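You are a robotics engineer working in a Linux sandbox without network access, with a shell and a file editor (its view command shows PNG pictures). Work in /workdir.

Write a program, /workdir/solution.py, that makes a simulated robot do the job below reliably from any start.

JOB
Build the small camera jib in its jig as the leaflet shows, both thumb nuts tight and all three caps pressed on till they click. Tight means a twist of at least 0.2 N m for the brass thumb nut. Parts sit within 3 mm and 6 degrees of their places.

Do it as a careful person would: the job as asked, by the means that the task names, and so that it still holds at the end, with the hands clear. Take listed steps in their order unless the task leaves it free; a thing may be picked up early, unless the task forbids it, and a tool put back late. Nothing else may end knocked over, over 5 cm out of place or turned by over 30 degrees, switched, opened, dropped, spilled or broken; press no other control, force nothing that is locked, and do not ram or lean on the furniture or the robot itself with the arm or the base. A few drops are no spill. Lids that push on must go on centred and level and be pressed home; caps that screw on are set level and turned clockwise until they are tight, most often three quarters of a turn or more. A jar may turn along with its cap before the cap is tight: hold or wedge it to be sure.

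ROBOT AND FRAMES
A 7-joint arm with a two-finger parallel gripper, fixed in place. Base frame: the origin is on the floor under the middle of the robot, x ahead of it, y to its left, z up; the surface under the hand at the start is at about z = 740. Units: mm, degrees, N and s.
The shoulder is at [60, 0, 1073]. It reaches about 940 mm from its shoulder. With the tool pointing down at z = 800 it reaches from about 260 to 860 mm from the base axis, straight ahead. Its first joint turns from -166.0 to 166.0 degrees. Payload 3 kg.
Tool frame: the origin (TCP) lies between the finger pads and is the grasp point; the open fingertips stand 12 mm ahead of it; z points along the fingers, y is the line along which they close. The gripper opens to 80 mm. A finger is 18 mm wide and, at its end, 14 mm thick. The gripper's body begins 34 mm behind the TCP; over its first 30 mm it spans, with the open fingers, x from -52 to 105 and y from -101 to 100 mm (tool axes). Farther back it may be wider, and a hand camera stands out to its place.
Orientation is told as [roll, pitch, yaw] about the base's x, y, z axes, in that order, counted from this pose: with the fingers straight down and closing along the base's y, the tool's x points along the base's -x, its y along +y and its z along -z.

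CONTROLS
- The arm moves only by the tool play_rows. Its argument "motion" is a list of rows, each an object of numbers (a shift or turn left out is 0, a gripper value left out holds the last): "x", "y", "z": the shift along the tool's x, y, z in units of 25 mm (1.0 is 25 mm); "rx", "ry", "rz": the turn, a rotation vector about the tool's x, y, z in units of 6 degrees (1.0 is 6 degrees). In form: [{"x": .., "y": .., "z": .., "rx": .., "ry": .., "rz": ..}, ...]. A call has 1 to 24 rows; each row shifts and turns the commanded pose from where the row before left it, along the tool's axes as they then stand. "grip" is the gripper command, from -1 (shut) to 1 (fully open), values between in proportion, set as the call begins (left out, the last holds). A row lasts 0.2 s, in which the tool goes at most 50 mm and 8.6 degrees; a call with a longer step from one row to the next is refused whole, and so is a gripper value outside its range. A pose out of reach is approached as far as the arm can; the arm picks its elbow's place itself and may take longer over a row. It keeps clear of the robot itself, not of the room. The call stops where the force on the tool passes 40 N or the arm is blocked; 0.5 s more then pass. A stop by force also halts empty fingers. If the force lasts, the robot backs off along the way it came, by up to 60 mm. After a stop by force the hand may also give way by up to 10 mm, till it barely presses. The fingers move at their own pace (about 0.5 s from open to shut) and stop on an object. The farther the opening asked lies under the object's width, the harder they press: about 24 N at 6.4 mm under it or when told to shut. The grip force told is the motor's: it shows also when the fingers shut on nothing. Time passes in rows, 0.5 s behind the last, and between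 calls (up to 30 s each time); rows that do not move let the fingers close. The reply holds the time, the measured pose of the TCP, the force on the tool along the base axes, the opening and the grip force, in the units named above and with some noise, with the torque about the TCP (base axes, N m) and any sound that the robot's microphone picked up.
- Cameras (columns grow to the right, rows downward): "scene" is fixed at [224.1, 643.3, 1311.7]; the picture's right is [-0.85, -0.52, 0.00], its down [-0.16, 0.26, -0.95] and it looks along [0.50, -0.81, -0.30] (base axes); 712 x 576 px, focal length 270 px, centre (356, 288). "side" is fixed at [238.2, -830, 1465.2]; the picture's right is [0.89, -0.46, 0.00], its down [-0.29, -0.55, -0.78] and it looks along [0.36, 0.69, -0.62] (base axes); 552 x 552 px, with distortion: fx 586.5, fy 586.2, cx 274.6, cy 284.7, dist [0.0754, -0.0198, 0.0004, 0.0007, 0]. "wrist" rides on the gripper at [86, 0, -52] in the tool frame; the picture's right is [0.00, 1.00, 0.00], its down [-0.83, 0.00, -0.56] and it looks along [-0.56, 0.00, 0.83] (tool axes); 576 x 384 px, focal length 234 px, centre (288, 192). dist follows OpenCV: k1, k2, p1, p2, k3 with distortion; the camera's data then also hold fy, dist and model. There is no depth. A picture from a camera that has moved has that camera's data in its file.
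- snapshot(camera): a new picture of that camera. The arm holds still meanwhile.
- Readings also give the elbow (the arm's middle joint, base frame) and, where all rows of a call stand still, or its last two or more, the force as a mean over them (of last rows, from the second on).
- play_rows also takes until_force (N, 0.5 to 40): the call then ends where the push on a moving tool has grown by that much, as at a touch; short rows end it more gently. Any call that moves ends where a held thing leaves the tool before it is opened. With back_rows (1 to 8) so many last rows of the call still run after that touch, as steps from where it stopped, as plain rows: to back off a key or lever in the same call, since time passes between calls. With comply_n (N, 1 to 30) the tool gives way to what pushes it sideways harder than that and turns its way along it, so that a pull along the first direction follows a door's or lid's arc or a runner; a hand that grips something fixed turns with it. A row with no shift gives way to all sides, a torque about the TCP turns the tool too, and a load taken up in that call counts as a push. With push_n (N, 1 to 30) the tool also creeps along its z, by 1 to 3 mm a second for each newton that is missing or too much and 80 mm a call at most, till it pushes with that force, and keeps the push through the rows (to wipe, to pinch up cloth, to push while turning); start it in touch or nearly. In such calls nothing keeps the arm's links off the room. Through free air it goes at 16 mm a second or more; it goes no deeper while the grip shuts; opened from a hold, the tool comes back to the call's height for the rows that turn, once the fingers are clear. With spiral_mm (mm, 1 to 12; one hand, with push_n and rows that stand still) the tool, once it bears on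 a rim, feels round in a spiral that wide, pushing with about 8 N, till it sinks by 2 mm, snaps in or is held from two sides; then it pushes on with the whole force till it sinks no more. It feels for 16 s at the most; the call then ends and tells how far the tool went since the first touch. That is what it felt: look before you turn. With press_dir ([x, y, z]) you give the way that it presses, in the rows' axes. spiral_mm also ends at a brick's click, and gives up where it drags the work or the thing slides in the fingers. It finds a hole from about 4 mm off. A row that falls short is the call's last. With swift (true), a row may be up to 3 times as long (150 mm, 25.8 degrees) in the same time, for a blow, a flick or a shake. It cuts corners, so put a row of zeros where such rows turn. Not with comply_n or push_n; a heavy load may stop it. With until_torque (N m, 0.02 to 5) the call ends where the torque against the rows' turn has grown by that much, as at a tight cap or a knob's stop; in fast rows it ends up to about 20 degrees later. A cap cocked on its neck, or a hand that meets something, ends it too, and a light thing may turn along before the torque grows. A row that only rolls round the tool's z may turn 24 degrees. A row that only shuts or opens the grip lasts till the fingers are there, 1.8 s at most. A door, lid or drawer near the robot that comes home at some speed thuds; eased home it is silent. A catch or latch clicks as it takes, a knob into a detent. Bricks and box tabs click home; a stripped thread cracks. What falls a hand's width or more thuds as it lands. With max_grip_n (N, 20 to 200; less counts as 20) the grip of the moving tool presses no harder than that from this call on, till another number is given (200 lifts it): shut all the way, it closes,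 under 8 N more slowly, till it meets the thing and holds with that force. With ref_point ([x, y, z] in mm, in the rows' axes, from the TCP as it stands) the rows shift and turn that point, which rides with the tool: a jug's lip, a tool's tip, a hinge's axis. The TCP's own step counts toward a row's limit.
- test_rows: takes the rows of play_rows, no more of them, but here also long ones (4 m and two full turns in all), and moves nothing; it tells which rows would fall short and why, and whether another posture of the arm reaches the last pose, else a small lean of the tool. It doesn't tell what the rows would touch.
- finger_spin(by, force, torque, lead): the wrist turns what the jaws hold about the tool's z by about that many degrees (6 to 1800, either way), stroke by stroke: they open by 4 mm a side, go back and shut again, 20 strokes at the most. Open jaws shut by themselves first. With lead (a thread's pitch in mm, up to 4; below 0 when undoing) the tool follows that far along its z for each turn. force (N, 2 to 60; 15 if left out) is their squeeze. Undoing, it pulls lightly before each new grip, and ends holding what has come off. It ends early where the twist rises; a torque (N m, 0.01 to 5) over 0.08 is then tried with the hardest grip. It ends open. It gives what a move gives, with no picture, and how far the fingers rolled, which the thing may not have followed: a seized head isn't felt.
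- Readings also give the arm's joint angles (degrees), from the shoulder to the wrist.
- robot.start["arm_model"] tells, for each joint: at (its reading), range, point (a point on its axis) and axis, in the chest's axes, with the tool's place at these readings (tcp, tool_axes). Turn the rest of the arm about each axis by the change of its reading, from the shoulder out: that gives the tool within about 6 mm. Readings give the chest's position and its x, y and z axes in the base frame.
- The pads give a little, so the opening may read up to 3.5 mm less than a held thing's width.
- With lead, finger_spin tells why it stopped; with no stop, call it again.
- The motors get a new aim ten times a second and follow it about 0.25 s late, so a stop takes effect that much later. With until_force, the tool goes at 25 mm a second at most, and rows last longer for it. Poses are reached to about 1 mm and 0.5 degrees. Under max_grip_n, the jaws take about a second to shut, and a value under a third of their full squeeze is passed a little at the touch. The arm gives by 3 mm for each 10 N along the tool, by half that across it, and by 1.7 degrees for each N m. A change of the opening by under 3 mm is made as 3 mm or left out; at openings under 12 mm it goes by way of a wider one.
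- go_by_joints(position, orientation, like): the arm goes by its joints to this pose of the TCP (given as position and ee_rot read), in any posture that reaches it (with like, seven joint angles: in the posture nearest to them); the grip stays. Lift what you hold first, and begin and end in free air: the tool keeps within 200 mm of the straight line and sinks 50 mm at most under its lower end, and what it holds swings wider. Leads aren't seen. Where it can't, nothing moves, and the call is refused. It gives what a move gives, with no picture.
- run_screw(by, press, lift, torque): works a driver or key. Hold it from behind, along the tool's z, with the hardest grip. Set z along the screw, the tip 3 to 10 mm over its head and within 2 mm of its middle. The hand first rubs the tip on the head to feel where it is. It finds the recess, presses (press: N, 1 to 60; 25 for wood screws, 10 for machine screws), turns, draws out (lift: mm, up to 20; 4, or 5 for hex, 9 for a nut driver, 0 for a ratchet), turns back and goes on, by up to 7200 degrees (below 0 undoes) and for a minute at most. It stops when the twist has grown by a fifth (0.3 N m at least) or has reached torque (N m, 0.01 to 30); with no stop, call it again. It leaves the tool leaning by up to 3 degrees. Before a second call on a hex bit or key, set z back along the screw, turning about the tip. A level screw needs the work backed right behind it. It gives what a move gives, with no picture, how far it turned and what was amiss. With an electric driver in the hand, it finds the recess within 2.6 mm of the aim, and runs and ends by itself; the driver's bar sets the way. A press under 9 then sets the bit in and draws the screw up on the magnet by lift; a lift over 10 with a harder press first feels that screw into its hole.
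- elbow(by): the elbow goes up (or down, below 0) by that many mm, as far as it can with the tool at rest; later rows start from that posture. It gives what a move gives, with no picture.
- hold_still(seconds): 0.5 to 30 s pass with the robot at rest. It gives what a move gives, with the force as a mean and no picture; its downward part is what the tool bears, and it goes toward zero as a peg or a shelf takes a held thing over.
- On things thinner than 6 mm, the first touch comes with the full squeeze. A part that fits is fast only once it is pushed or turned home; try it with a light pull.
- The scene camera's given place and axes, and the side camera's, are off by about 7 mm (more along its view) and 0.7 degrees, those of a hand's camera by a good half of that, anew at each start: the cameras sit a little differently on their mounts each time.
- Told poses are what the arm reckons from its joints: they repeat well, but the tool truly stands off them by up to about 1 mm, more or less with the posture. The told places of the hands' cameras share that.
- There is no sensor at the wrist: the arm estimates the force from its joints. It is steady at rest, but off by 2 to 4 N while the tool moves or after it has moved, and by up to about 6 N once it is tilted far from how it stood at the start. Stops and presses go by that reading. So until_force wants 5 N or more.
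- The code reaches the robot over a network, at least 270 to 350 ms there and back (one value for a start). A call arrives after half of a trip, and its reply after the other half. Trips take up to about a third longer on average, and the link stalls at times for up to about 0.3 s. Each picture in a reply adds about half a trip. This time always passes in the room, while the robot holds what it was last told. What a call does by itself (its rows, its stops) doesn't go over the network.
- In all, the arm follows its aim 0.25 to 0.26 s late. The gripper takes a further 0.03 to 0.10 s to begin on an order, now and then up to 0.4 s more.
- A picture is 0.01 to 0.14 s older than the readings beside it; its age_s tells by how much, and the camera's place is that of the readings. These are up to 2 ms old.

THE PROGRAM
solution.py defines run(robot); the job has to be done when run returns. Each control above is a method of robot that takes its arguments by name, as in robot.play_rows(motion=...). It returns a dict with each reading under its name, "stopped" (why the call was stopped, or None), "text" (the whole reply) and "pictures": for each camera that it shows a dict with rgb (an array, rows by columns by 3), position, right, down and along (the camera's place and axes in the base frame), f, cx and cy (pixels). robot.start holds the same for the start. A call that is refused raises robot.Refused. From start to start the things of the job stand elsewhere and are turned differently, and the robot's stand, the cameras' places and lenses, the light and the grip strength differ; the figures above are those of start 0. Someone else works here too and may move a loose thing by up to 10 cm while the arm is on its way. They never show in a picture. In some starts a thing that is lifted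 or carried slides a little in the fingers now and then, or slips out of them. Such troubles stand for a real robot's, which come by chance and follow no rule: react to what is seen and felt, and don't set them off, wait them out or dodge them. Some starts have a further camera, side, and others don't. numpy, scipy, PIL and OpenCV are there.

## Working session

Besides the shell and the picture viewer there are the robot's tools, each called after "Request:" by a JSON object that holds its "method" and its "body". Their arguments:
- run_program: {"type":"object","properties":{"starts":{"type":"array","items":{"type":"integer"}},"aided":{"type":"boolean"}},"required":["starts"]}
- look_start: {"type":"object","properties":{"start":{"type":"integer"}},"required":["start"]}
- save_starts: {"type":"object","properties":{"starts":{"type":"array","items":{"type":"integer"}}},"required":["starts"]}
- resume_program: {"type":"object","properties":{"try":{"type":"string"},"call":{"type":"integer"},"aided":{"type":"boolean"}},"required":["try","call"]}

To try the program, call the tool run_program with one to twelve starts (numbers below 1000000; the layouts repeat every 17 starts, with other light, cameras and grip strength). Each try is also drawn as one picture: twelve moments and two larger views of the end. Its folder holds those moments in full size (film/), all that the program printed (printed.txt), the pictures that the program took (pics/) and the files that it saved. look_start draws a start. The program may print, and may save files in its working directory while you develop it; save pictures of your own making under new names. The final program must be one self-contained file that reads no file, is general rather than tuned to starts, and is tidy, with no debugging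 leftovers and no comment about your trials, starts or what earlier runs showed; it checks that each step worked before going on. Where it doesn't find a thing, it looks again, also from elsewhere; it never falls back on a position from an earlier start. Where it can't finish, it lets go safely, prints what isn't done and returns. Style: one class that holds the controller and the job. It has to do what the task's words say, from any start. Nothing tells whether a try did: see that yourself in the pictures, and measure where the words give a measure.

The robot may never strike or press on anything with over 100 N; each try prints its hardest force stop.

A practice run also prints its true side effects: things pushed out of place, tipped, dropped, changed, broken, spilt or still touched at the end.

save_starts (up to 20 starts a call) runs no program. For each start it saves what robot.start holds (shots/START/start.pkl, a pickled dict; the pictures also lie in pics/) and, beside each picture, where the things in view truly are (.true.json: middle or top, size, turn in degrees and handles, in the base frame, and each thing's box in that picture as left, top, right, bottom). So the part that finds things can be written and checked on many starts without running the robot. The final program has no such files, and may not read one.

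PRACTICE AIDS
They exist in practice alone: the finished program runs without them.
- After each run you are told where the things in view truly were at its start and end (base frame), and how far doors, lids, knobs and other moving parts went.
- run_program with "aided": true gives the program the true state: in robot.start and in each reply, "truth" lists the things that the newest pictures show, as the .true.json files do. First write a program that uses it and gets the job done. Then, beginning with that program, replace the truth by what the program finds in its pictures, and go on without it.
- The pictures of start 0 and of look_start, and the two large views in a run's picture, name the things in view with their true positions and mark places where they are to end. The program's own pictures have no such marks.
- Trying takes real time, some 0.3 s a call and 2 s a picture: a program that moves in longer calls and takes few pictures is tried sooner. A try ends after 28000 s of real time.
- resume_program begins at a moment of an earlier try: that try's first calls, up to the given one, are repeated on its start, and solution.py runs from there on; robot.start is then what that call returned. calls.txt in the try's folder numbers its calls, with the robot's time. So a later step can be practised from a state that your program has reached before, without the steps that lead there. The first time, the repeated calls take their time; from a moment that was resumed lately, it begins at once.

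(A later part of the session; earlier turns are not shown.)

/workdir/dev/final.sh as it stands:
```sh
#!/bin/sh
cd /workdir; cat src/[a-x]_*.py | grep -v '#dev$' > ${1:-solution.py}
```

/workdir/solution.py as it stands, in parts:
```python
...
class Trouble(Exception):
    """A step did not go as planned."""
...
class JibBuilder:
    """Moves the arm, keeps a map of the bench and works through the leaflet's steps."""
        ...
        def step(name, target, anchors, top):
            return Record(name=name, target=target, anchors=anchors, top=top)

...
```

```bash
cd /workdir; dev/final.sh; python3 -c "import solution"; python3 /tmp/lint.py solution.py; grep -n "truth\|DEV\|open(\|pickle\|start [0-9]" solution.py; grep -n "#" solution.py; md5sum solution.py; cp solution.py dev/final_035.py; ls runs | sed 's/.*start//' | sort -nu | tr '\n' ' '
```

```text
unused globals set()
unused record fields set()
14:TABLE = 740.0                   # height of the bench
15:BENCH = (660.0, -130.0, TABLE)  # middle of the area that is searched
17:POCKET = 12.0                   # height of the jig's pocket floors over the bench
18:PITCH = 1.25                    # of the nuts' thread
19:NUT_TRAVEL = 7.0                # from where a nut is set on to its seat
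33:# ---------------------------------------------------------------- the kit
34:# Solids are ("box", x0, x1, y0, y1, z0, z1), or ("disc" | "pin", x, radius, z0, z1).
35:# Marks are further edges: ("hole", x, radius, z) or ("rim", x0, x1, y0, y1, z).
69:# ---------------------------------------------------------------- geometry
217:# ---------------------------------------------------------------- seeing
676:# ---------------------------------------------------------------- the hand
780:# ---------------------------------------------------------------- the job
788:        self.mount = np.eye(4)  # how the camera sits on its told pose
789:        self.table = None       # the bench's hue in this light
791:        self.fixed = []         # the jig, the leaflet and the mounted parts
792:        self.loose = []         # the parts that are still to be mounted
793:        self.bumps = []         # where the fingertips have met something unmapped
794:        self.doubtful = set()   # names of parts that may have tumbled
796:        self.in_hand = None     # the held part's pose in the tool's frame
800:    # ------------------------------------------------------------ moving
906:    # ------------------------------------------------------------ looking
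1031:    # ------------------------------------------------------------ gripping
1083:                # The pads centre the part and turn it square to themselves.
1246:    # ------------------------------------------------------------ mounting
1499:        except Exception as trouble:  # whatever ends the job, the hand is cleared first
22180774317b45a82947266bec531e5f  solution.py
0 1 2 3 4 5 6 7 8 9 17 18 19 20 21 22 23 24 25 26 27 28 29 30 31 32 33 34 35 36 37 38 39 40 41 42 43 1016 1026 1028 1035 1046 1053 1071 1076 1108 1109 1111 
```

Request:
{"method": "run_program", "body": {"starts": [200,201,202,203,204,205,206,207,208,209,210,211]}}

```text
start 200: the program ran to its end; ended at 1536 s after 768 calls; force stops 11, the hardest at 42 N; side effects: none; picture: runs/035_start200/film.png
truly, at the start (base frame, mm): mast bracket middle [768.0, 133.0, 761.0], turned -89.0 degrees; camera bracket middle [848.0, -434.0, 763.0], turned -71.0 degrees; spacer middle [552.0, -405.0, 744.0], turned -104.0 degrees; spacer middle [544.0, -459.0, 744.0], turned -89.0 degrees; spacer middle [628.0, -347.0, 744.0], turned -93.0 degrees; spacer middle [616.0, -398.0, 744.0], turned -94.0 degrees; jib boom middle [539.0, -132.0, 765.0], turned -103.0 degrees; leveling bar middle [637.0, -104.0, 746.0], turned -87.0 degrees; large counterweight middle [599.0, 132.0, 747.0], turned -70.0 degrees; small counterweight middle [475.0, 185.0, 746.0], turned -61.0 degrees; brass thumb nut middle [749.0, 280.0, 748.0], turned -58.0 degrees; pin cap middle [638.0, -537.0, 747.0], turned -62.0 degrees; brass thumb nut middle [873.0, 255.0, 748.0], turned -65.0 degrees; pin cap middle [708.0, -469.0, 747.0], turned -79.0 degrees; post cap middle [684.0, 207.0, 748.0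], turned -56.0 degrees
truly, at the end (base frame, mm): mast bracket middle [748.0, -75.0, 773.0], turned -90.0 degrees; camera bracket middle [756.0, -331.0, 775.0], turned -90.0 degrees; spacer middle [794.0, -315.0, 770.0], turned -59.0 degrees; spacer middle [738.0, -314.0, 770.0], turned -44.0 degrees; spacer middle [794.0, -75.0, 770.0], turned -79.0 degrees; spacer middle [738.0, -75.0, 770.0], turned -65.0 degrees; jib boom middle [738.0, -129.0, 799.0], turned -90.0 degrees; leveling bar middle [793.0, -195.0, 780.0], turned -90.0 degrees; large counterweight middle [739.0, 55.0, 793.0], turned -26.0 degrees; small counterweight middle [738.0, 56.0, 806.0], turned -95.0 degrees; brass thumb nut middle [738.0, -75.0, 794.0], turned -100.0 degrees; pin cap middle [738.0, -315.0, 794.0], turned -47.0 degrees; brass thumb nut middle [793.0, -75.0, 794.0], turned -105.0 degrees; pin cap middle [793.0, -315.0, 794.0], turned -110.0 degrees; post cap middle [738.0, 56.0, 821.0], turned -72.0 degrees; leaflet middle [991.0, -21.0, 873.0], turned -95.0 degrees
Trying the pin cap again: the pin cap has slid in the fingers.
The jib is built.

start 201: the program ran to its end; ended at 1966 s after 916 calls; force stops 14, the hardest at 44 N; side effects: none; picture: runs/035_start201/film.png
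truly, at the start (base frame, mm): mast bracket middle [867.0, 90.0, 761.0], turned -119.0 degrees; camera bracket middle [749.0, -408.0, 763.0], turned -80.0 degrees; spacer middle [581.0, -354.0, 744.0], turned -82.0 degrees; spacer middle [647.0, -323.0, 744.0], turned -61.0 degrees; spacer middle [645.0, -370.0, 744.0], turned -74.0 degrees; spacer middle [667.0, -482.0, 744.0], turned -120.0 degrees; jib boom middle [522.0, -128.0, 765.0], turned -76.0 degrees; leveling bar middle [633.0, -54.0, 746.0], turned -91.0 degrees; large counterweight middle [595.0, 137.0, 747.0], turned -89.0 degrees; small counterweight middle [501.0, 148.0, 746.0], turned -69.0 degrees; brass thumb nut middle [851.0, 226.0, 748.0], turned -105.0 degrees; pin cap middle [739.0, -562.0, 747.0], turned -117.0 degrees; brass thumb nut middle [718.0, 157.0, 748.0], turned -116.0 degrees; pin cap middle [615.0, -540.0, 747.0], turned -110.0 degrees; post cap middle [717.0, 212.0, 748.0], turned -92.0 degrees
truly, at the end (base frame, mm): mast bracket middle [748.0, -75.0, 773.0], turned -90.0 degrees; camera bracket middle [756.0, -331.0, 775.0], turned -90.0 degrees; spacer middle [794.0, -315.0, 770.0], turned -52.0 degrees; spacer middle [793.0, -75.0, 770.0], turned -62.0 degrees; spacer middle [739.0, -75.0, 770.0], turned -76.0 degrees; spacer middle [738.0, -315.0, 770.0], turned -75.0 degrees; jib boom middle [738.0, -130.0, 799.0], turned -90.0 degrees; leveling bar middle [793.0, -196.0, 780.0], turned -90.0 degrees; large counterweight middle [595.0, 137.0, 747.0], turned -89.0 degrees; small counterweight middle [501.0, 148.0, 746.0], turned -69.0 degrees; brass thumb nut middle [738.0, -75.0, 794.0], turned -148.0 degrees; pin cap middle [741.0, -562.0, 747.0], turned -118.0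 degrees; brass thumb nut middle [793.0, -75.0, 794.0], turned 170.0 degrees; pin cap middle [793.0, -315.0, 794.0], turned -90.0 degrees; post cap middle [717.0, 212.0, 748.0], turned -92.0 degrees; leaflet middle [994.0, -224.0, 873.0], turned -101.0 degrees
Trying the mast bracket again: the mast bracket hangs by a thinner place.
Trying the boom again: the boom slipped out of the fingers.
Trying the thumb nut again: the thumb nut slipped out of the fingers.
Trying the pin cap again: the arm fell short.
Trying the pin cap again: the place is out of reach.
Trying the pin cap again: the place is out of reach.
Trying the pin cap again: the place is out of reach.
Trying the pin cap again: the place is out of reach.
Trying the pin cap again: the place is out of reach.
Trying the pin cap again: the place is out of reach.
Stopped, since the pin cap could not be mounted. Not mounted: 1 x large counterweight, 1 x small counterweight, 1 x post cap, 1 x pin cap.

start 202: the program ran to its end; ended at 1307 s after 687 calls; force stops 15, the hardest at 42 N; side effects: none; picture: runs/035_start202/film.png
truly, at the start (base frame, mm): mast bracket middle [706.0, 111.0, 761.0], turned -88.0 degrees; camera bracket middle [802.0, -405.0, 763.0], turned -67.0 degrees; spacer middle [643.0, -343.0, 744.0], turned -122.0 degrees; spacer middle [684.0, -497.0, 744.0], turned -87.0 degrees; spacer middle [596.0, -364.0, 744.0], turned -57.0 degrees; spacer middle [604.0, -457.0, 744.0], turned -89.0 degrees; jib boom middle [553.0, -96.0, 765.0], turned -91.0 degrees; leveling bar middle [615.0, -111.0, 746.0], turned -95.0 degrees; large counterweight middle [467.0, 62.0, 747.0], turned -72.0 degrees; small counterweight middle [568.0, 181.0, 746.0], turned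 -120.0 degrees; brass thumb nut middle [841.0, 238.0, 748.0], turned -105.0 degrees; pin cap middle [622.0, -552.0, 747.0], turned -89.0 degrees; brass thumb nut middle [813.0, 149.0, 748.0], turned -104.0 degrees; pin cap middle [687.0, -426.0, 747.0], turned -112.0 degrees; post cap middle [739.0, 212.0, 748.0], turned -61.0 degrees
truly, at the end (base frame, mm): mast bracket middle [748.0, -75.0, 773.0], turned -90.0 degrees; camera bracket middle [756.0, -332.0, 775.0], turned -90.0 degrees; spacer middle [794.0, -76.0, 770.0], turned -89.0 degrees; spacer middle [738.0, -316.0, 770.0], turned -42.0 degrees; spacer middle [738.0, -75.0, 770.0], turned -44.0 degrees; spacer middle [793.0, -316.0, 770.0], turned -44.0 degrees; jib boom middle [738.0, -130.0, 799.0], turned -90.0 degrees; leveling bar middle [793.0, -196.0, 780.0], turned 90.0 degrees; large counterweight middle [739.0, 55.0, 793.0], turned -28.0 degrees; small counterweight middle [739.0, 55.0, 806.0], turned -134.0 degrees; brass thumb nut middle [738.0, -75.0, 794.0], turned -156.0 degrees; pin cap middle [738.0, -316.0, 794.0], turned -74.0 degrees; brass thumb nut middle [793.0, -75.0, 794.0], turned -146.0 degrees; pin cap middle [793.0, -316.0, 794.0], turned -97.0 degrees; post cap middle [738.0, 55.0, 821.0], turned -77.0 degrees; leaflet middle [969.0, -43.0, 873.0], turned -82.0 degrees
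The jib is built.

start 203: the program ran to its end; ended at 1834 s after 930 calls; force stops 13, the hardest at 40 N; side effects: none; picture: runs/035_start203/film.png
truly, at the start (base frame, mm): mast bracket middle [683.0, 126.0, 761.0], turned -57.0 degrees; camera bracket middle [763.0, -399.0, 763.0], turned -80.0 degrees; spacer middle [525.0, -390.0, 744.0], turned -72.0 degrees; spacer middle [509.0, -442.0, 744.0], turned -75.0 degrees; spacer middle [595.0, -395.0, 744.0], turned -88.0 degrees; spacer middle [742.0, -510.0, 744.0], turned -114.0 degrees; jib boom middle [535.0, -150.0, 765.0], turned -103.0 degrees; leveling bar middle [653.0, -136.0, 746.0], turned -93.0 degrees; large counterweight middle [555.0, 133.0, 747.0], turned -60.0 degrees; small counterweight middle [582.0, 263.0, 746.0], turned -94.0 degrees; brass thumb nut middle [865.0, 149.0, 748.0], turned -111.0 degrees; pin cap middle [696.0, -552.0, 747.0], turned -58.0 degrees; brass thumb nut middle [765.0, 264.0, 748.0], turned -115.0 degrees; pin cap middle [609.0, -496.0, 747.0], turned -78.0 degrees; post cap middle [697.0, 247.0, 748.0], turned -128.0 degrees
truly, at the end (base frame, mm): mast bracket middle [748.0, -75.0, 773.0], turned -90.0 degrees; camera bracket middle [756.0, -331.0, 775.0], turned -90.0 degrees; spacer middle [737.0, -75.0, 770.0], turned -27.0 degrees; spacer middle [793.0, -315.0, 770.0], turned -32.0 degrees; spacer middle [793.0, -74.0, 770.0], turned -58.0 degrees; spacer middle [739.0, -315.0, 770.0], turned -82.0 degrees; jib boom middle [738.0, -129.0, 799.0], turned -90.0 degrees; leveling bar middle [793.0, -194.0, 780.0], turned 90.0 degrees; large counterweight middle [738.0, 56.0, 793.0], turned -15.0 degrees; small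 counterweight middle [738.0, 56.0, 806.0], turned 152.0 degrees; brass thumb nut middle [738.0, -75.0, 794.0], turned -137.0 degrees; pin cap middle [738.0, -315.0, 794.0], turned -54.0 degrees; brass thumb nut middle [793.0, -75.0, 794.0], turned -89.0 degrees; pin cap middle [793.0, -315.0, 794.0], turned -65.0 degrees; post cap middle [739.0, 56.0, 821.0], turned -144.0 degrees; leaflet middle [963.0, -150.0, 873.0], turned -95.0 degrees
Trying the thumb nut again: the thumb nut slipped out of the fingers.
Trying the thumb nut again: the thumb nut slipped out of the fingers.
Trying the thumb nut again: the thumb nut slipped out of the fingers.
Trying the small counterweight again: the small counterweight slipped out of the fingers.
The jib is built.

start 204: the program ran to its end; ended at 1344 s after 694 calls; force stops 12, the hardest at 43 N; side effects: none; picture: runs/035_start204/film.png
truly, at the start (base frame, mm): mast bracket middle [795.0, 184.0, 761.0], turned -88.0 degrees; camera bracket middle [801.0, -435.0, 763.0], turned -87.0 degrees; spacer middle [460.0, -314.0, 744.0], turned -64.0 degrees; spacer middle [521.0, -427.0, 744.0], turned -110.0 degrees; spacer middle [557.0, -381.0, 744.0], turned -95.0 degrees; spacer middle [640.0, -414.0, 744.0], turned -101.0 degrees; jib boom middle [543.0, -129.0, 765.0], turned -96.0 degrees; leveling bar middle [629.0, -110.0, 746.0], turned -87.0 degrees; large counterweight middle [551.0, 124.0, 747.0], turned -94.0 degrees; small counterweight middle [594.0, 259.0, 746.0], turned -59.0 degrees; brass thumb nut middle [683.0, 128.0, 748.0], turned -122.0 degrees; pin cap middle [697.0, -553.0, 747.0], turned -111.0 degrees; brass thumb nut middle [751.0, 278.0, 748.0], turned -114.0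 degrees; pin cap middle [700.0, -512.0, 747.0], turned -103.0 degrees; post cap middle [703.0, 258.0, 748.0], turned -93.0 degrees
truly, at the end (base frame, mm): mast bracket middle [748.0, -75.0, 773.0], turned -90.0 degrees; camera bracket middle [756.0, -331.0, 775.0], turned -90.0 degrees; spacer middle [792.0, -315.0, 770.0], turned -19.0 degrees; spacer middle [737.0, -315.0, 770.0], turned -65.0 degrees; spacer middle [738.0, -75.0, 770.0], turned -51.0 degrees; spacer middle [793.0, -74.0, 770.0], turned -86.0 degrees; jib boom middle [737.0, -130.0, 799.0], turned -90.0 degrees; leveling bar middle [793.0, -195.0, 780.0], turned -90.0 degrees; large counterweight middle [737.0, 56.0, 793.0], turned -49.0 degrees; small counterweight middle [738.0, 55.0, 806.0], turned -89.0 degrees; brass thumb nut middle [793.0, -75.0, 794.0], turned -149.0 degrees; pin cap middle [738.0, -315.0, 794.0], turned -106.0 degrees; brass thumb nut middle [738.0, -75.0, 794.0], turned -157.0 degrees; pin cap middle [793.0, -315.0, 794.0], turned -73.0 degrees; post cap middle [737.0, 55.0, 821.0], turned -107.0 degrees; leaflet middle [968.0, -99.0, 873.0], turned -85.0 degrees
The jib is built.

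start 205: the program ran to its end; ended at 1550 s after 780 calls; force stops 9, the hardest at 40 N; side effects: none; picture: runs/035_start205/film.png
truly, at the start (base frame, mm): mast bracket middle [838.0, 165.0, 761.0], turned -82.0 degrees; camera bracket middle [760.0, -402.0, 763.0], turned -98.0 degrees; spacer middle [610.0, -324.0, 744.0], turned -71.0 degrees; spacer middle [511.0, -457.0, 744.0], turned -119.0 degrees; spacer middle [639.0, -375.0, 744.0], turned -69.0 degrees; spacer middle [692.0, -481.0, 744.0], turned -113.0 degrees; jib boom middle [535.0, -193.0, 765.0], turned -90.0 degrees; leveling bar middle [634.0, -52.0, 746.0], turned -78.0 degrees; large counterweight middle [569.0, 133.0, 747.0], turned -55.0 degrees; small counterweight middle [538.0, 257.0, 746.0], turned -84.0 degrees; brass thumb nut middle [861.0, 261.0, 748.0], turned -127.0 degrees; pin cap middle [650.0, -561.0, 747.0], turned -77.0 degrees; brass thumb nut middle [691.0, 134.0, 748.0], turned -99.0 degrees; pin cap middle [738.0, -518.0, 747.0], turned -115.0 degrees; post cap middle [743.0, 223.0, 748.0], turned -109.0 degrees
truly, at the end (base frame, mm): mast bracket middle [748.0, -75.0, 773.0], turned -90.0 degrees; camera bracket middle [756.0, -331.0, 775.0], turned -90.0 degrees; spacer middle [738.0, -75.0, 770.0], turned -40.0 degrees; spacer middle [738.0, -314.0, 770.0], turned -75.0 degrees; spacer middle [792.0, -75.0, 770.0], turned -69.0 degrees; spacer middle [793.0, -315.0, 770.0], turned -67.0 degrees; jib boom middle [738.0, -130.0, 799.0], turned -90.0 degrees; leveling bar middle [793.0, -195.0, 780.0], turned -90.0 degrees; large counterweight middle [737.0, 55.0, 793.0], turned -12.0 degrees; small counterweight middle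 [738.0, 55.0, 806.0], turned -115.0 degrees; brass thumb nut middle [738.0, -75.0, 794.0], turned -169.0 degrees; pin cap middle [738.0, -315.0, 794.0], turned -63.0 degrees; brass thumb nut middle [793.0, -75.0, 794.0], turned -126.0 degrees; pin cap middle [793.0, -315.0, 794.0], turned -112.0 degrees; post cap middle [737.0, 55.0, 821.0], turned -123.0 degrees; leaflet middle [946.0, -179.0, 873.0], turned -93.0 degrees
Trying the spacer again: the spacer has slid in the fingers.
Trying the large counterweight again: the large counterweight slipped out of the fingers.
The jib is built.

start 206: the program ran to its end; ended at 2016 s after 931 calls; force stops 11, the hardest at 41 N; side effects: none; picture: runs/035_start206/film.png
truly, at the start (base frame, mm): mast bracket middle [818.0, 165.0, 761.0], turned -95.0 degrees; camera bracket middle [820.0, -468.0, 763.0], turned -106.0 degrees; spacer middle [497.0, -327.0, 744.0], turned -80.0 degrees; spacer middle [487.0, -424.0, 744.0], turned -96.0 degrees; spacer middle [606.0, -381.0, 744.0], turned -125.0 degrees; spacer middle [557.0, -385.0, 744.0], turned -93.0 degrees; jib boom middle [541.0, -98.0, 765.0], turned -79.0 degrees; leveling bar middle [633.0, -200.0, 746.0], turned -95.0 degrees; large counterweight middle [592.0, 166.0, 747.0], turned -86.0 degrees; small counterweight middle [665.0, 155.0, 746.0], turned -99.0 degrees; brass thumb nut middle [740.0, 223.0, 748.0], turned -98.0 degrees; pin cap middle [528.0, -512.0, 747.0], turned -129.0 degrees; brass thumb nut middle [877.0, 242.0, 748.0], turned -69.0 degrees; pin cap middle [733.0, -429.0, 747.0], turned -97.0 degrees; post cap middle [748.0, 107.0, 748.0], turned -73.0 degrees
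truly, at the end (base frame, mm): mast bracket middle [748.0, -75.0, 773.0], turned -90.0 degrees; camera bracket middle [756.0, -332.0, 775.0], turned -90.0 degrees; spacer middle [739.0, -75.0, 770.0], turned -50.0 degrees; spacer middle [738.0, -316.0, 770.0], turned -53.0 degrees; spacer middle [793.0, -75.0, 770.0], turned -99.0 degrees; spacer middle [792.0, -316.0, 770.0], turned -51.0 degrees; jib boom middle [738.0, -130.0, 799.0], turned -90.0 degrees; leveling bar middle [793.0, -195.0, 780.0], turned 90.0 degrees; large counterweight middle [737.0, 54.0, 793.0], turned -41.0 degrees; small counterweight middle [738.0, 54.0, 806.0], turned -99.0 degrees; brass thumb nut middle [793.0, -75.0, 794.0], turned 110.0 degrees; pin cap middle [738.0, -315.0, 794.0], turned -113.0 degrees; brass thumb nut middle [738.0, -75.0, 794.0], turned -106.0 degrees; pin cap middle [793.0, -315.0, 794.0], turned -96.0 degrees; post cap middle [738.0, 55.0, 821.0], turned -106.0 degrees; leaflet middle [982.0, -175.0, 873.0], turned -77.0 degrees
Trying the levelling bar again: the levelling bar does not go on.
Trying the thumb nut again: the thumb nut slipped out of the fingers.
The jib is built.

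start 207: the program ran to its end; ended at 1588 s after 803 calls; force stops 14, the hardest at 44 N; side effects: none; picture: runs/035_start207/film.png
truly, at the start (base frame, mm): mast bracket middle [831.0, 157.0, 761.0], turned -122.0 degrees; camera bracket middle [750.0, -449.0, 763.0], turned -88.0 degrees; spacer middle [590.0, -294.0, 744.0], turned -99.0 degrees; spacer middle [446.0, -336.0, 744.0], turned -64.0 degrees; spacer middle [522.0, -372.0, 744.0], turned -124.0 degrees; spacer middle [597.0, -443.0, 744.0], turned -107.0 degrees; jib boom middle [535.0, -100.0, 765.0], turned -91.0 degrees; leveling bar middle [627.0, -53.0, 746.0], turned -103.0 degrees; large counterweight middle [473.0, 18.0, 747.0], turned -86.0 degrees; small counterweight middle [686.0, 126.0, 746.0], turned -95.0 degrees; brass thumb nut middle [630.0, 125.0, 748.0], turned -101.0 degrees; pin cap middle [629.0, -516.0, 747.0], turned -92.0 degrees; brass thumb nut middle [822.0, 242.0, 748.0], turned -110.0 degrees; pin cap middle [717.0, -528.0, 747.0], turned -76.0 degrees; post cap middle [537.0, 166.0, 748.0], turned -117.0 degrees
truly, at the end (base frame, mm): mast bracket middle [748.0, -75.0, 773.0], turned -90.0 degrees; camera bracket middle [756.0, -331.0, 775.0], turned -90.0 degrees; spacer middle [793.0, -75.0, 770.0], turned -69.0 degrees; spacer middle [792.0, -315.0, 770.0], turned -20.0 degrees; spacer middle [739.0, -75.0, 770.0], turned -80.0 degrees; spacer middle [738.0, -315.0, 770.0], turned -60.0 degrees; jib boom middle [738.0, -130.0, 799.0], turned -90.0 degrees; leveling bar middle [793.0, -195.0, 780.0], turned 90.0 degrees; large counterweight middle [737.0, 55.0, 793.0], turned -26.0 degrees; small counterweight middle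 [738.0, 55.0, 806.0], turned 175.0 degrees; brass thumb nut middle [793.0, -75.0, 794.0], turned 66.0 degrees; pin cap middle [738.0, -315.0, 794.0], turned -77.0 degrees; brass thumb nut middle [738.0, -75.0, 794.0], turned -162.0 degrees; pin cap middle [793.0, -315.0, 794.0], turned -73.0 degrees; post cap middle [738.0, 55.0, 821.0], turned -132.0 degrees; leaflet middle [1015.0, -171.0, 873.0], turned -89.0 degrees
Trying the spacer again: the spacer slipped out of the fingers.
Trying the thumb nut again: the thumb nut slipped out of the fingers.
The jib is built.

start 208: the program ran to its end; ended at 1398 s after 721 calls; force stops 12, the hardest at 42 N; side effects: none; picture: runs/035_start208/film.png
truly, at the start (base frame, mm): mast bracket middle [768.0, 141.0, 761.0], turned -116.0 degrees; camera bracket middle [888.0, -312.0, 763.0], turned -107.0 degrees; spacer middle [612.0, -296.0, 744.0], turned -76.0 degrees; spacer middle [696.0, -508.0, 744.0], turned -67.0 degrees; spacer middle [593.0, -364.0, 744.0], turned -84.0 degrees; spacer middle [631.0, -453.0, 744.0], turned -78.0 degrees; jib boom middle [521.0, -147.0, 765.0], turned -98.0 degrees; leveling bar middle [608.0, -65.0, 746.0], turned -97.0 degrees; large counterweight middle [587.0, 145.0, 747.0], turned -110.0 degrees; small counterweight middle [508.0, 105.0, 746.0], turned -83.0 degrees; brass thumb nut middle [738.0, 269.0, 748.0], turned -112.0 degrees; pin cap middle [680.0, -558.0, 747.0], turned -60.0 degrees; brass thumb nut middle [793.0, 248.0, 748.0], turned -96.0 degrees; pin cap middle [691.0, -394.0, 747.0], turned -92.0 degrees; post cap middle [662.0, 224.0, 748.0], turned -110.0 degrees
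truly, at the end (base frame, mm): mast bracket middle [748.0, -75.0, 773.0], turned -90.0 degrees; camera bracket middle [756.0, -331.0, 775.0], turned -90.0 degrees; spacer middle [793.0, -76.0, 770.0], turned -47.0 degrees; spacer middle [738.0, -315.0, 770.0], turned -37.0 degrees; spacer middle [738.0, -75.0, 770.0], turned -42.0 degrees; spacer middle [793.0, -316.0, 770.0], turned -34.0 degrees; jib boom middle [738.0, -130.0, 799.0], turned -90.0 degrees; leveling bar middle [793.0, -195.0, 780.0], turned 90.0 degrees; large counterweight middle [738.0, 55.0, 793.0], turned -65.0 degrees; small counterweight middle [738.0, 55.0, 806.0], turned -98.0 degrees; brass thumb nut middle [738.0, -75.0, 794.0], turned -153.0 degrees; pin cap middle [738.0, -315.0, 794.0], turned -62.0 degrees; brass thumb nut middle [793.0, -75.0, 794.0], turned -139.0 degrees; pin cap middle [793.0, -315.0, 794.0], turned -46.0 degrees; post cap middle [738.0, 55.0, 821.0], turned -125.0 degrees; leaflet middle [994.0, -29.0, 873.0], turned -86.0 degrees
The jib is built.

start 209: the program ran to its end; ended at 2724 s after 939 calls; force stops 0; side effects: none; picture: runs/035_start209/film.png
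truly, at the start (base frame, mm): mast bracket middle [703.0, 137.0, 761.0], turned -126.0 degrees; camera bracket middle [843.0, -439.0, 763.0], turned -75.0 degrees; spacer middle [529.0, -335.0, 744.0], turned -67.0 degrees; spacer middle [594.0, -486.0, 744.0], turned -60.0 degrees; spacer middle [747.0, -404.0, 744.0], turned -86.0 degrees; spacer middle [648.0, -455.0, 744.0], turned -78.0 degrees; jib boom middle [570.0, -58.0, 765.0], turned -96.0 degrees; leveling bar middle [649.0, -174.0, 746.0], turned -87.0 degrees; large counterweight middle [485.0, 37.0, 747.0], turned -65.0 degrees; small counterweight middle [547.0, 265.0, 746.0], turned -79.0 degrees; brass thumb nut middle [743.0, 218.0, 748.0], turned -66.0 degrees; pin cap middle [540.0, -447.0, 747.0], turned -111.0 degrees; brass thumb nut middle [831.0, 270.0, 748.0], turned -75.0 degrees; pin cap middle [757.0, -524.0, 747.0], turned -90.0 degrees; post cap middle [553.0, 188.0, 748.0], turned -71.0 degrees
truly, at the end (base frame, mm): mast bracket middle [748.0, -75.0, 773.0], turned -90.0 degrees; camera bracket middle [843.0, -439.0, 763.0], turned -75.0 degrees; spacer middle [529.0, -335.0, 744.0], turned -67.0 degrees; spacer middle [594.0, -486.0, 744.0], turned -60.0 degrees; spacer middle [747.0, -404.0, 744.0], turned -86.0 degrees; spacer middle [648.0, -455.0, 744.0], turned -78.0 degrees; jib boom middle [570.0, -58.0, 765.0], turned -96.0 degrees; leveling bar middle [649.0, -174.0, 746.0], turned -87.0 degrees; large counterweight middle [485.0, 37.0, 747.0], turned -65.0 degrees; small counterweight middle [547.0, 265.0, 746.0], turned -79.0 degrees; brass thumb nut middle [743.0, 218.0, 748.0], turned -66.0 degrees; pin cap middle [540.0, -447.0, 747.0], turned -111.0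 degrees; brass thumb nut middle [831.0, 270.0, 748.0], turned -75.0 degrees; pin cap middle [757.0, -524.0, 747.0], turned -90.0 degrees; post cap middle [553.0, 188.0, 748.0], turned -71.0 degrees
Trying the camera bracket again: the camera bracket cannot be gripped.
Trying the camera bracket again: the camera bracket cannot be gripped.
Trying the camera bracket again: the camera bracket cannot be gripped.
Trying the camera bracket again: the camera bracket cannot be gripped.
Trying the camera bracket again: the camera bracket cannot be gripped.
Trying the camera bracket again: the camera bracket cannot be gripped.
Trying the camera bracket again: the camera bracket cannot be gripped.
Stopped, since the camera bracket could not be mounted. Not mounted: 1 x boom, 1 x levelling bar, 1 x camera bracket, 1 x large counterweight, 1 x small counterweight, 2 x thumb nut, 1 x post cap, 2 x pin cap, 4 x spacer.

start 210: the program ran to its end; ended at 1526 s after 733 calls; force stops 11, the hardest at 43 N; side effects: none; picture: runs/035_start210/film.png
truly, at the start (base frame, mm): mast bracket middle [741.0, 157.0, 761.0], turned -78.0 degrees; camera bracket middle [729.0, -403.0, 763.0], turned -96.0 degrees; spacer middle [587.0, -388.0, 744.0], turned -97.0 degrees; spacer middle [498.0, -424.0, 744.0], turned -70.0 degrees; spacer middle [642.0, -405.0, 744.0], turned -78.0 degrees; spacer middle [613.0, -447.0, 744.0], turned -109.0 degrees; jib boom middle [541.0, -155.0, 765.0], turned -76.0 degrees; leveling bar middle [651.0, -108.0, 746.0], turned -94.0 degrees; large counterweight middle [534.0, 119.0, 747.0], turned -90.0 degrees; small counterweight middle [632.0, 140.0, 746.0], turned -91.0 degrees; brass thumb nut middle [849.0, 247.0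, 748.0], turned -115.0 degrees; pin cap middle [685.0, -468.0, 747.0], turned -106.0 degrees; brass thumb nut middle [739.0, 272.0, 748.0], turned -114.0 degrees; pin cap middle [797.0, -466.0, 747.0], turned -90.0 degrees; post cap middle [668.0, 238.0, 748.0], turned -68.0 degrees
truly, at the end (base frame, mm): mast bracket middle [748.0, -75.0, 773.0], turned -90.0 degrees; camera bracket middle [756.0, -331.0, 775.0], turned -90.0 degrees; spacer middle [738.0, -75.0, 770.0], turned -68.0 degrees; spacer middle [739.0, -315.0, 770.0], turned -25.0 degrees; spacer middle [793.0, -74.0, 770.0], turned -62.0 degrees; spacer middle [793.0, -315.0, 770.0], turned -65.0 degrees; jib boom middle [739.0, -130.0, 799.0], turned -90.0 degrees; leveling bar middle [793.0, -194.0, 780.0], turned -90.0 degrees; large counterweight middle [738.0, 56.0, 793.0], turned -44.0 degrees; small counterweight middle [739.0, 55.0, 806.0], turned -102.0 degrees; brass thumb nut middle [793.0, -75.0, 794.0], turned -155.0 degrees; pin cap middle [738.0, -315.0, 794.0], turned -106.0 degrees; brass thumb nut middle [738.0, -75.0, 794.0], turned -156.0 degrees; pin cap middle [793.0, -315.0, 794.0], turned -94.0 degrees; post cap middle [739.0, 55.0, 821.0], turned -82.0 degrees; leaflet middle [1030.0, -89.0, 873.0], turned -91.0 degrees
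Trying the boom again: the boom slipped out of the fingers.
The jib is built.

start 211: the program ran to its end; ended at 1435 s after 709 calls; force stops 14, the hardest at 40 N; side effects: none; picture: runs/035_start211/film.png
truly, at the start (base frame, mm): mast bracket middle [758.0, 117.0, 761.0], turned -96.0 degrees; camera bracket middle [807.0, -448.0, 763.0], turned -58.0 degrees; spacer middle [714.0, -459.0, 744.0], turned -56.0 degrees; spacer middle [507.0, -345.0, 744.0], turned -57.0 degrees; spacer middle [625.0, -386.0, 744.0], turned -67.0 degrees; spacer middle [576.0, -455.0, 744.0], turned -119.0 degrees; jib boom middle [561.0, -120.0, 765.0], turned -92.0 degrees; leveling bar middle [653.0, -113.0, 746.0], turned -87.0 degrees; large counterweight middle [604.0, 156.0, 747.0], turned -85.0 degrees; small counterweight middle [652.0, 305.0, 746.0], turned -116.0 degrees; brass thumb nut middle [847.0, 204.0, 748.0], turned -100.0 degrees; pin cap middle [613.0, -529.0, 747.0], turned -113.0 degrees; brass thumb nut middle [796.0, 263.0, 748.0], turned -117.0 degrees; pin cap middle [666.0, -539.0, 747.0], turned -67.0 degrees; post cap middle [622.0, 236.0, 748.0], turned -107.0 degrees
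truly, at the end (base frame, mm): mast bracket middle [748.0, -75.0, 773.0], turned -90.0 degrees; camera bracket middle [756.0, -331.0, 775.0], turned -90.0 degrees; spacer middle [792.0, -315.0, 770.0], turned -26.0 degrees; spacer middle [738.0, -75.0, 770.0], turned -16.0 degrees; spacer middle [793.0, -75.0, 770.0], turned -37.0 degrees; spacer middle [738.0, -315.0, 770.0], turned -74.0 degrees; jib boom middle [738.0, -130.0, 799.0], turned -90.0 degrees; leveling bar middle [793.0, -195.0, 780.0], turned -90.0 degrees; large counterweight middle [738.0, 56.0, 793.0], turned -40.0 degrees; small counterweight middle [738.0, 55.0, 806.0], turned -146.0 degrees; brass thumb nut middle [793.0, -76.0, 794.0], turned -135.0 degrees; pin cap middle [738.0, -315.0, 794.0], turned -98.0 degrees; brass thumb nut middle [738.0, -75.0, 794.0], turned -160.0 degrees; pin cap middle [793.0, -315.0, 794.0], turned -52.0 degrees; post cap middle [738.0, 55.0, 821.0], turned -138.0 degrees; leaflet middle [982.0, -78.0, 873.0], turned -76.0 degrees
The jib is built.
```

```bash
cd /workdir; ls runs/035_start209 runs/035_start209/pics | head -20; wc -l runs/035_start209/calls.txt; sed -n '55,110p' runs/035_start209/calls.txt | cut -c1-250
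```

```text
runs/035_start209:
calls.txt
film
film.png
pics
printed.txt
solution.py

runs/035_start209/pics:
000_scene.json
000_scene.png
000_side.json
000_side.png
000_wrist.json
000_wrist.png
004_wrist.json
004_wrist.png
006_wrist.json
006_wrist.png
009_wrist.json
939 runs/035_start209/calls.txt
55 132.4 s play_rows
56 133.8 s play_rows
57 134.8 s play_rows
58 135.2 s snapshot
59 136.8 s play_rows
60 142.8 s play_rows
61 146.8 s play_rows
62 147.1 s snapshot
63 149.7 s play_rows
64 150.1 s snapshot
65 152.6 s play_rows
66 152.9 s snapshot
67 158.9 s play_rows
68 161.0 s play_rows
69 161.3 s snapshot
70 171.1 s play_rows
71 177.2 s play_rows
72 180.4 s play_rows
73 180.8 s snapshot
74 188.0 s play_rows
75 191.0 s play_rows
76 192.5 s play_rows
77 192.9 s snapshot
78 194.5 s play_rows
79 200.4 s play_rows
80 204.5 s play_rows
81 204.9 s snapshot
82 208.1 s play_rows
83 208.4 s snapshot
84 210.8 s play_rows
85 211.1 s snapshot
86 217.3 s play_rows
87 219.3 s play_rows
88 219.7 s snapshot
89 230.0 s play_rows
90 236.0 s play_rows
91 239.0 s play_rows
92 239.5 s snapshot
93 246.9 s play_rows
94 249.8 s play_rows
95 251.3 s play_rows
96 251.6 s snapshot
97 253.3 s play_rows
98 259.3 s play_rows
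99 263.3 s play_rows
100 263.6 s snapshot
101 266.8 s play_rows
102 267.1 s snapshot
103 269.5 s play_rows
104 269.8 s snapshot
105 275.9 s play_rows
106 278.2 s play_rows
107 278.5 s snapshot
108 290.2 s play_rows
109 296.4 s play_rows
110 299.7 s play_rows
```

```bash
cd /workdir; grep -v '    >' runs/034_start1076/log.txt | awk '/STEP camera/{f=1} /STEP spacer/{f=0} f' | cut -c1-260; grep -h -B1 -A1 'pick pin cap' runs/022_start31/log.txt | cut -c1-200;  grep -h 'pick pin cap' runs/02[12]_start*/log.txt | cut -c1-200 | sort -k9 | awk '{print $8, $10}' | sort | uniq -c
```

```text
[43] STEP camera bracket t 92.8
[46]   seen camera bracket [ 840.04 -423.11  740.  ] 14.48 0.74 was [ 839.98 -423.23  740.  ]
[46]   pick camera bracket -18 22 lean -36 yaw 134.48 open 14 early 0 left None cost 63.09
[50]   still [-0.78  0.02  0.    0.   -0.    0.65] 0.93
[60]   seen camera bracket [ 536.81 -390.55  740.  ] 1.05 0.7 was [ 541.  -389.6  740. ]
[60]   pick camera bracket -12 8.2 lean 0 yaw 1.05 open 41 early 0 left None cost 14.26
[65]   still [-0.02 -0.26 -0.    0.    0.    0.25] 0.89
[68] TROUBLE the camera bracket slipped out of the fingers
[83] map boom 570,-57,740 -96 s0.86; levelling bar 649,-174,740 -87 s0.73; camera bracket 538,-386,740 1 s0.72; large counterweight 485,38,740 -0 s0.76; small counterweight 547,267,740 0 s0.81; thumb nut 743,219,740 -0 s0.81; thumb nut 831,271,740 -0 s0.81; po
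[92]   study camera bracket [ 537.51 -386.36  747.  ] slant 0.0 up [ 0. -0.  1.] score 0.0 TRUE ([537.0, -403.0, 763.0], 0, -89.0)
[95]   seen camera bracket [ 537.95 -386.11  740.  ] 0.88 0.72 was [ 537.88 -385.92  740.  ]
[95]   pick camera bracket -12 8.2 lean 0 yaw 0.88 open 41 early 0 left None cost 15.4
[99]   still [ 0.05 -0.03 -0.    0.    0.    0.28] 0.91
[104]   hold [-0.58  0.67  0.18 -0.13 -0.5  -0.12] 0.76 wide [-0.73  0.66  0.41 -0.08 -0.4  -0.11] 0.78 shift 1.33
[104]   local [ 0.2  -0.17 -0.   -0.    0.    0.03] 0.96
[107]   down [-0.46 -0.64  2.4 ]
[108]   spiral n row 8: it sank and bears again, or is held from two sides; the commanded pose is now the measured one
[108]   down [-1.36 -0.34  0.3 ]
[113]   check camera bracket [-0.54  0.41  0.02 -0.02 -0.01 -0.14] 0.89
[651]   seen pin cap [ 614.37 -539.04  740.  ] -0.0 0.91 was [ 614.07 -539.35  740.  ]
[651]   pick pin cap 0 3.5 lean 3 yaw -45.0 -30.0 open 36 early 0 cost 9.87
[652]     >  [614.4, -539.4, 780.9] [-0.1, -2.9, -44.9] F [-0.1, -1.0, 0.0] T [0.01, 0.14, 0.26] w 80.1 0.0  
--
[672]   seen pin cap [ 738.34 -561.67  740.  ] 0.0 0.83 was [ 737.82 -561.17  740.  ]
[672]   pick pin cap 0 3.5 lean -42 yaw 135.0 -90.0 open 36 early 0 cost 38.92
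[673]     >  [655.9, -493.2, 815.9] [0.6, 28.8, 100.2] F [1.1, -1.1, -1.6] T [-0.12, 0.07, -0.02] w 80.1 0.0  
--
[686]   seen pin cap [ 598.41 -391.1   740.  ] 0.0 0.89 was [ 599.28 -390.06  740.  ]
[686]   pick pin cap 0 3.5 lean 0 yaw -30.0 -30.0 open 36 early 0 cost 8.65
[687]     >  [598.1, -391.3, 780.6] [-0.1, 0.1, -29.9] F [0.5, -0.4, -1.9] T [0.12, 0.18, 0.06] w 80.1 0.2  
      1 -30 120.0
      2 -36 135.0
      1 -42 135.0
      8 0 -30.0
      9 0 -45.0
      2 12 -45.0
      1 12 -60.0
      4 18 -45.0
      2 24 -30.0
      1 24 -45.0
      6 3 -30.0
      6 3 -45.0
      1 3 -60.0
      1 3 -75.0
      1 6 -45.0
```

View /workdir/runs/035_start209/pics/077_wrist.png

```text
The path /workdir/runs/035_start209/pics/077_wrist.png does not exist. Please provide a valid path.
```

```bash
cd /workdir; cat > dev/short.py <<'EOF'


_do = JibBuilder.do_step
def _short(self, step):
    if step.name == "spacer":
        raise Trouble("dev stop")
    _do(self, step)
JibBuilder.do_step = _short
_left = JibBuilder.is_left_there
def _stop(self, *a):
    raise RuntimeError("dev stop after first trouble")
JibBuilder.is_left_there = _stop
EOF
cat src/[a-y]_*.py dev/short.py > solution.py; python3 -c "import solution"; sed -n '1,3p' runs/035_start201/printed.txt; ls runs/035_start201/pics | tail -130 | grep png | tr '\n' ' '
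```

```text
Trying the mast bracket again: the mast bracket hangs by a thinner place.
Trying the boom again: the boom slipped out of the fingers.
Trying the thumb nut again: the thumb nut slipped out of the fingers.
799_wrist.png 801_wrist.png 803_wrist.png 806_wrist.png 808_wrist.png 812_wrist.png 814_wrist.png 816_wrist.png 819_wrist.png 823_wrist.png 829_wrist.png 831_wrist.png 833_wrist.png 835_wrist.png 837_wrist.png 839_wrist.png 844_wrist.png 846_wrist.png 848_wrist.png 851_wrist.png 855_wrist.png 860_wrist.png 862_wrist.png 864_wrist.png 866_wrist.png 868_wrist.png 870_wrist.png 873_wrist.png 875_wrist.png 877_wrist.png 880_wrist.png 885_wrist.png 891_wrist.png 893_wrist.png 895_wrist.png 897_wrist.png 899_wrist.png 901_wrist.png 905_wrist.png 907_wrist.png 909_wrist.png 912_wrist.png 916_wrist.png 922_wrist.png 924_wrist.png 927_wrist.png 929_wrist.png 931_wrist.png 933_wrist.png 937_wrist.png 939_wrist.png 941_wrist.png 944_wrist.png 948_wrist.png 953_wrist.png 955_wrist.png 957_wrist.png 959_wrist.png 961_wrist.png 963_wrist.png 966_wrist.png 968_wrist.png 971_wrist.png 974_wrist.png 978_wrist.png 
```

Request:
{"method": "run_program", "body": {"starts": [209], "aided": true}}

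```text
start 209: the program ran to its end; ended at 397 s after 148 calls; force stops 0; side effects: none; picture: runs/036_start209/film.png
truly, at the start (base frame, mm): mast bracket middle [703.0, 137.0, 761.0], turned -126.0 degrees; camera bracket middle [843.0, -439.0, 763.0], turned -75.0 degrees; spacer middle [529.0, -335.0, 744.0], turned -67.0 degrees; spacer middle [594.0, -486.0, 744.0], turned -60.0 degrees; spacer middle [747.0, -404.0, 744.0], turned -86.0 degrees; spacer middle [648.0, -455.0, 744.0], turned -78.0 degrees; jib boom middle [570.0, -58.0, 765.0], turned -96.0 degrees; leveling bar middle [649.0, -174.0, 746.0], turned -87.0 degrees; large counterweight middle [485.0, 37.0, 747.0], turned -65.0 degrees; small counterweight middle [547.0, 265.0, 746.0], turned -79.0 degrees; brass thumb nut middle [743.0, 218.0, 748.0], turned -66.0 degrees; pin cap middle [540.0, -447.0, 747.0], turned -111.0 degrees; brass thumb nut middle [831.0, 270.0, 748.0], turned -75.0 degrees; pin cap middle [757.0, -524.0, 747.0], turned -90.0 degrees; post cap middle [553.0, 188.0, 748.0], turned -71.0 degrees
truly, at the end (base frame, mm): mast bracket middle [748.0, -75.0, 773.0], turned -90.0 degrees; camera bracket middle [843.0, -439.0, 763.0], turned -75.0 degrees; spacer middle [529.0, -335.0, 744.0], turned -67.0 degrees; spacer middle [594.0, -486.0, 744.0], turned -60.0 degrees; spacer middle [747.0, -404.0, 744.0], turned -86.0 degrees; spacer middle [648.0, -455.0, 744.0], turned -78.0 degrees; jib boom middle [570.0, -58.0, 765.0], turned -96.0 degrees; leveling bar middle [649.0, -174.0, 746.0], turned -87.0 degrees; large counterweight middle [485.0, 37.0, 747.0], turned -65.0 degrees; small counterweight middle [547.0, 265.0, 746.0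], turned -79.0 degrees; brass thumb nut middle [743.0, 218.0, 748.0], turned -66.0 degrees; pin cap middle [540.0, -447.0, 747.0], turned -111.0 degrees; brass thumb nut middle [831.0, 270.0, 748.0], turned -75.0 degrees; pin cap middle [757.0, -524.0, 747.0], turned -90.0 degrees; post cap middle [553.0, 188.0, 748.0], turned -71.0 degrees
Trying the camera bracket again: the camera bracket cannot be gripped.
Stopped, since dev stop after first trouble. Not mounted: 1 x boom, 1 x levelling bar, 1 x camera bracket, 1 x large counterweight, 1 x small counterweight, 2 x thumb nut, 1 x post cap, 2 x pin cap, 4 x spacer.
```

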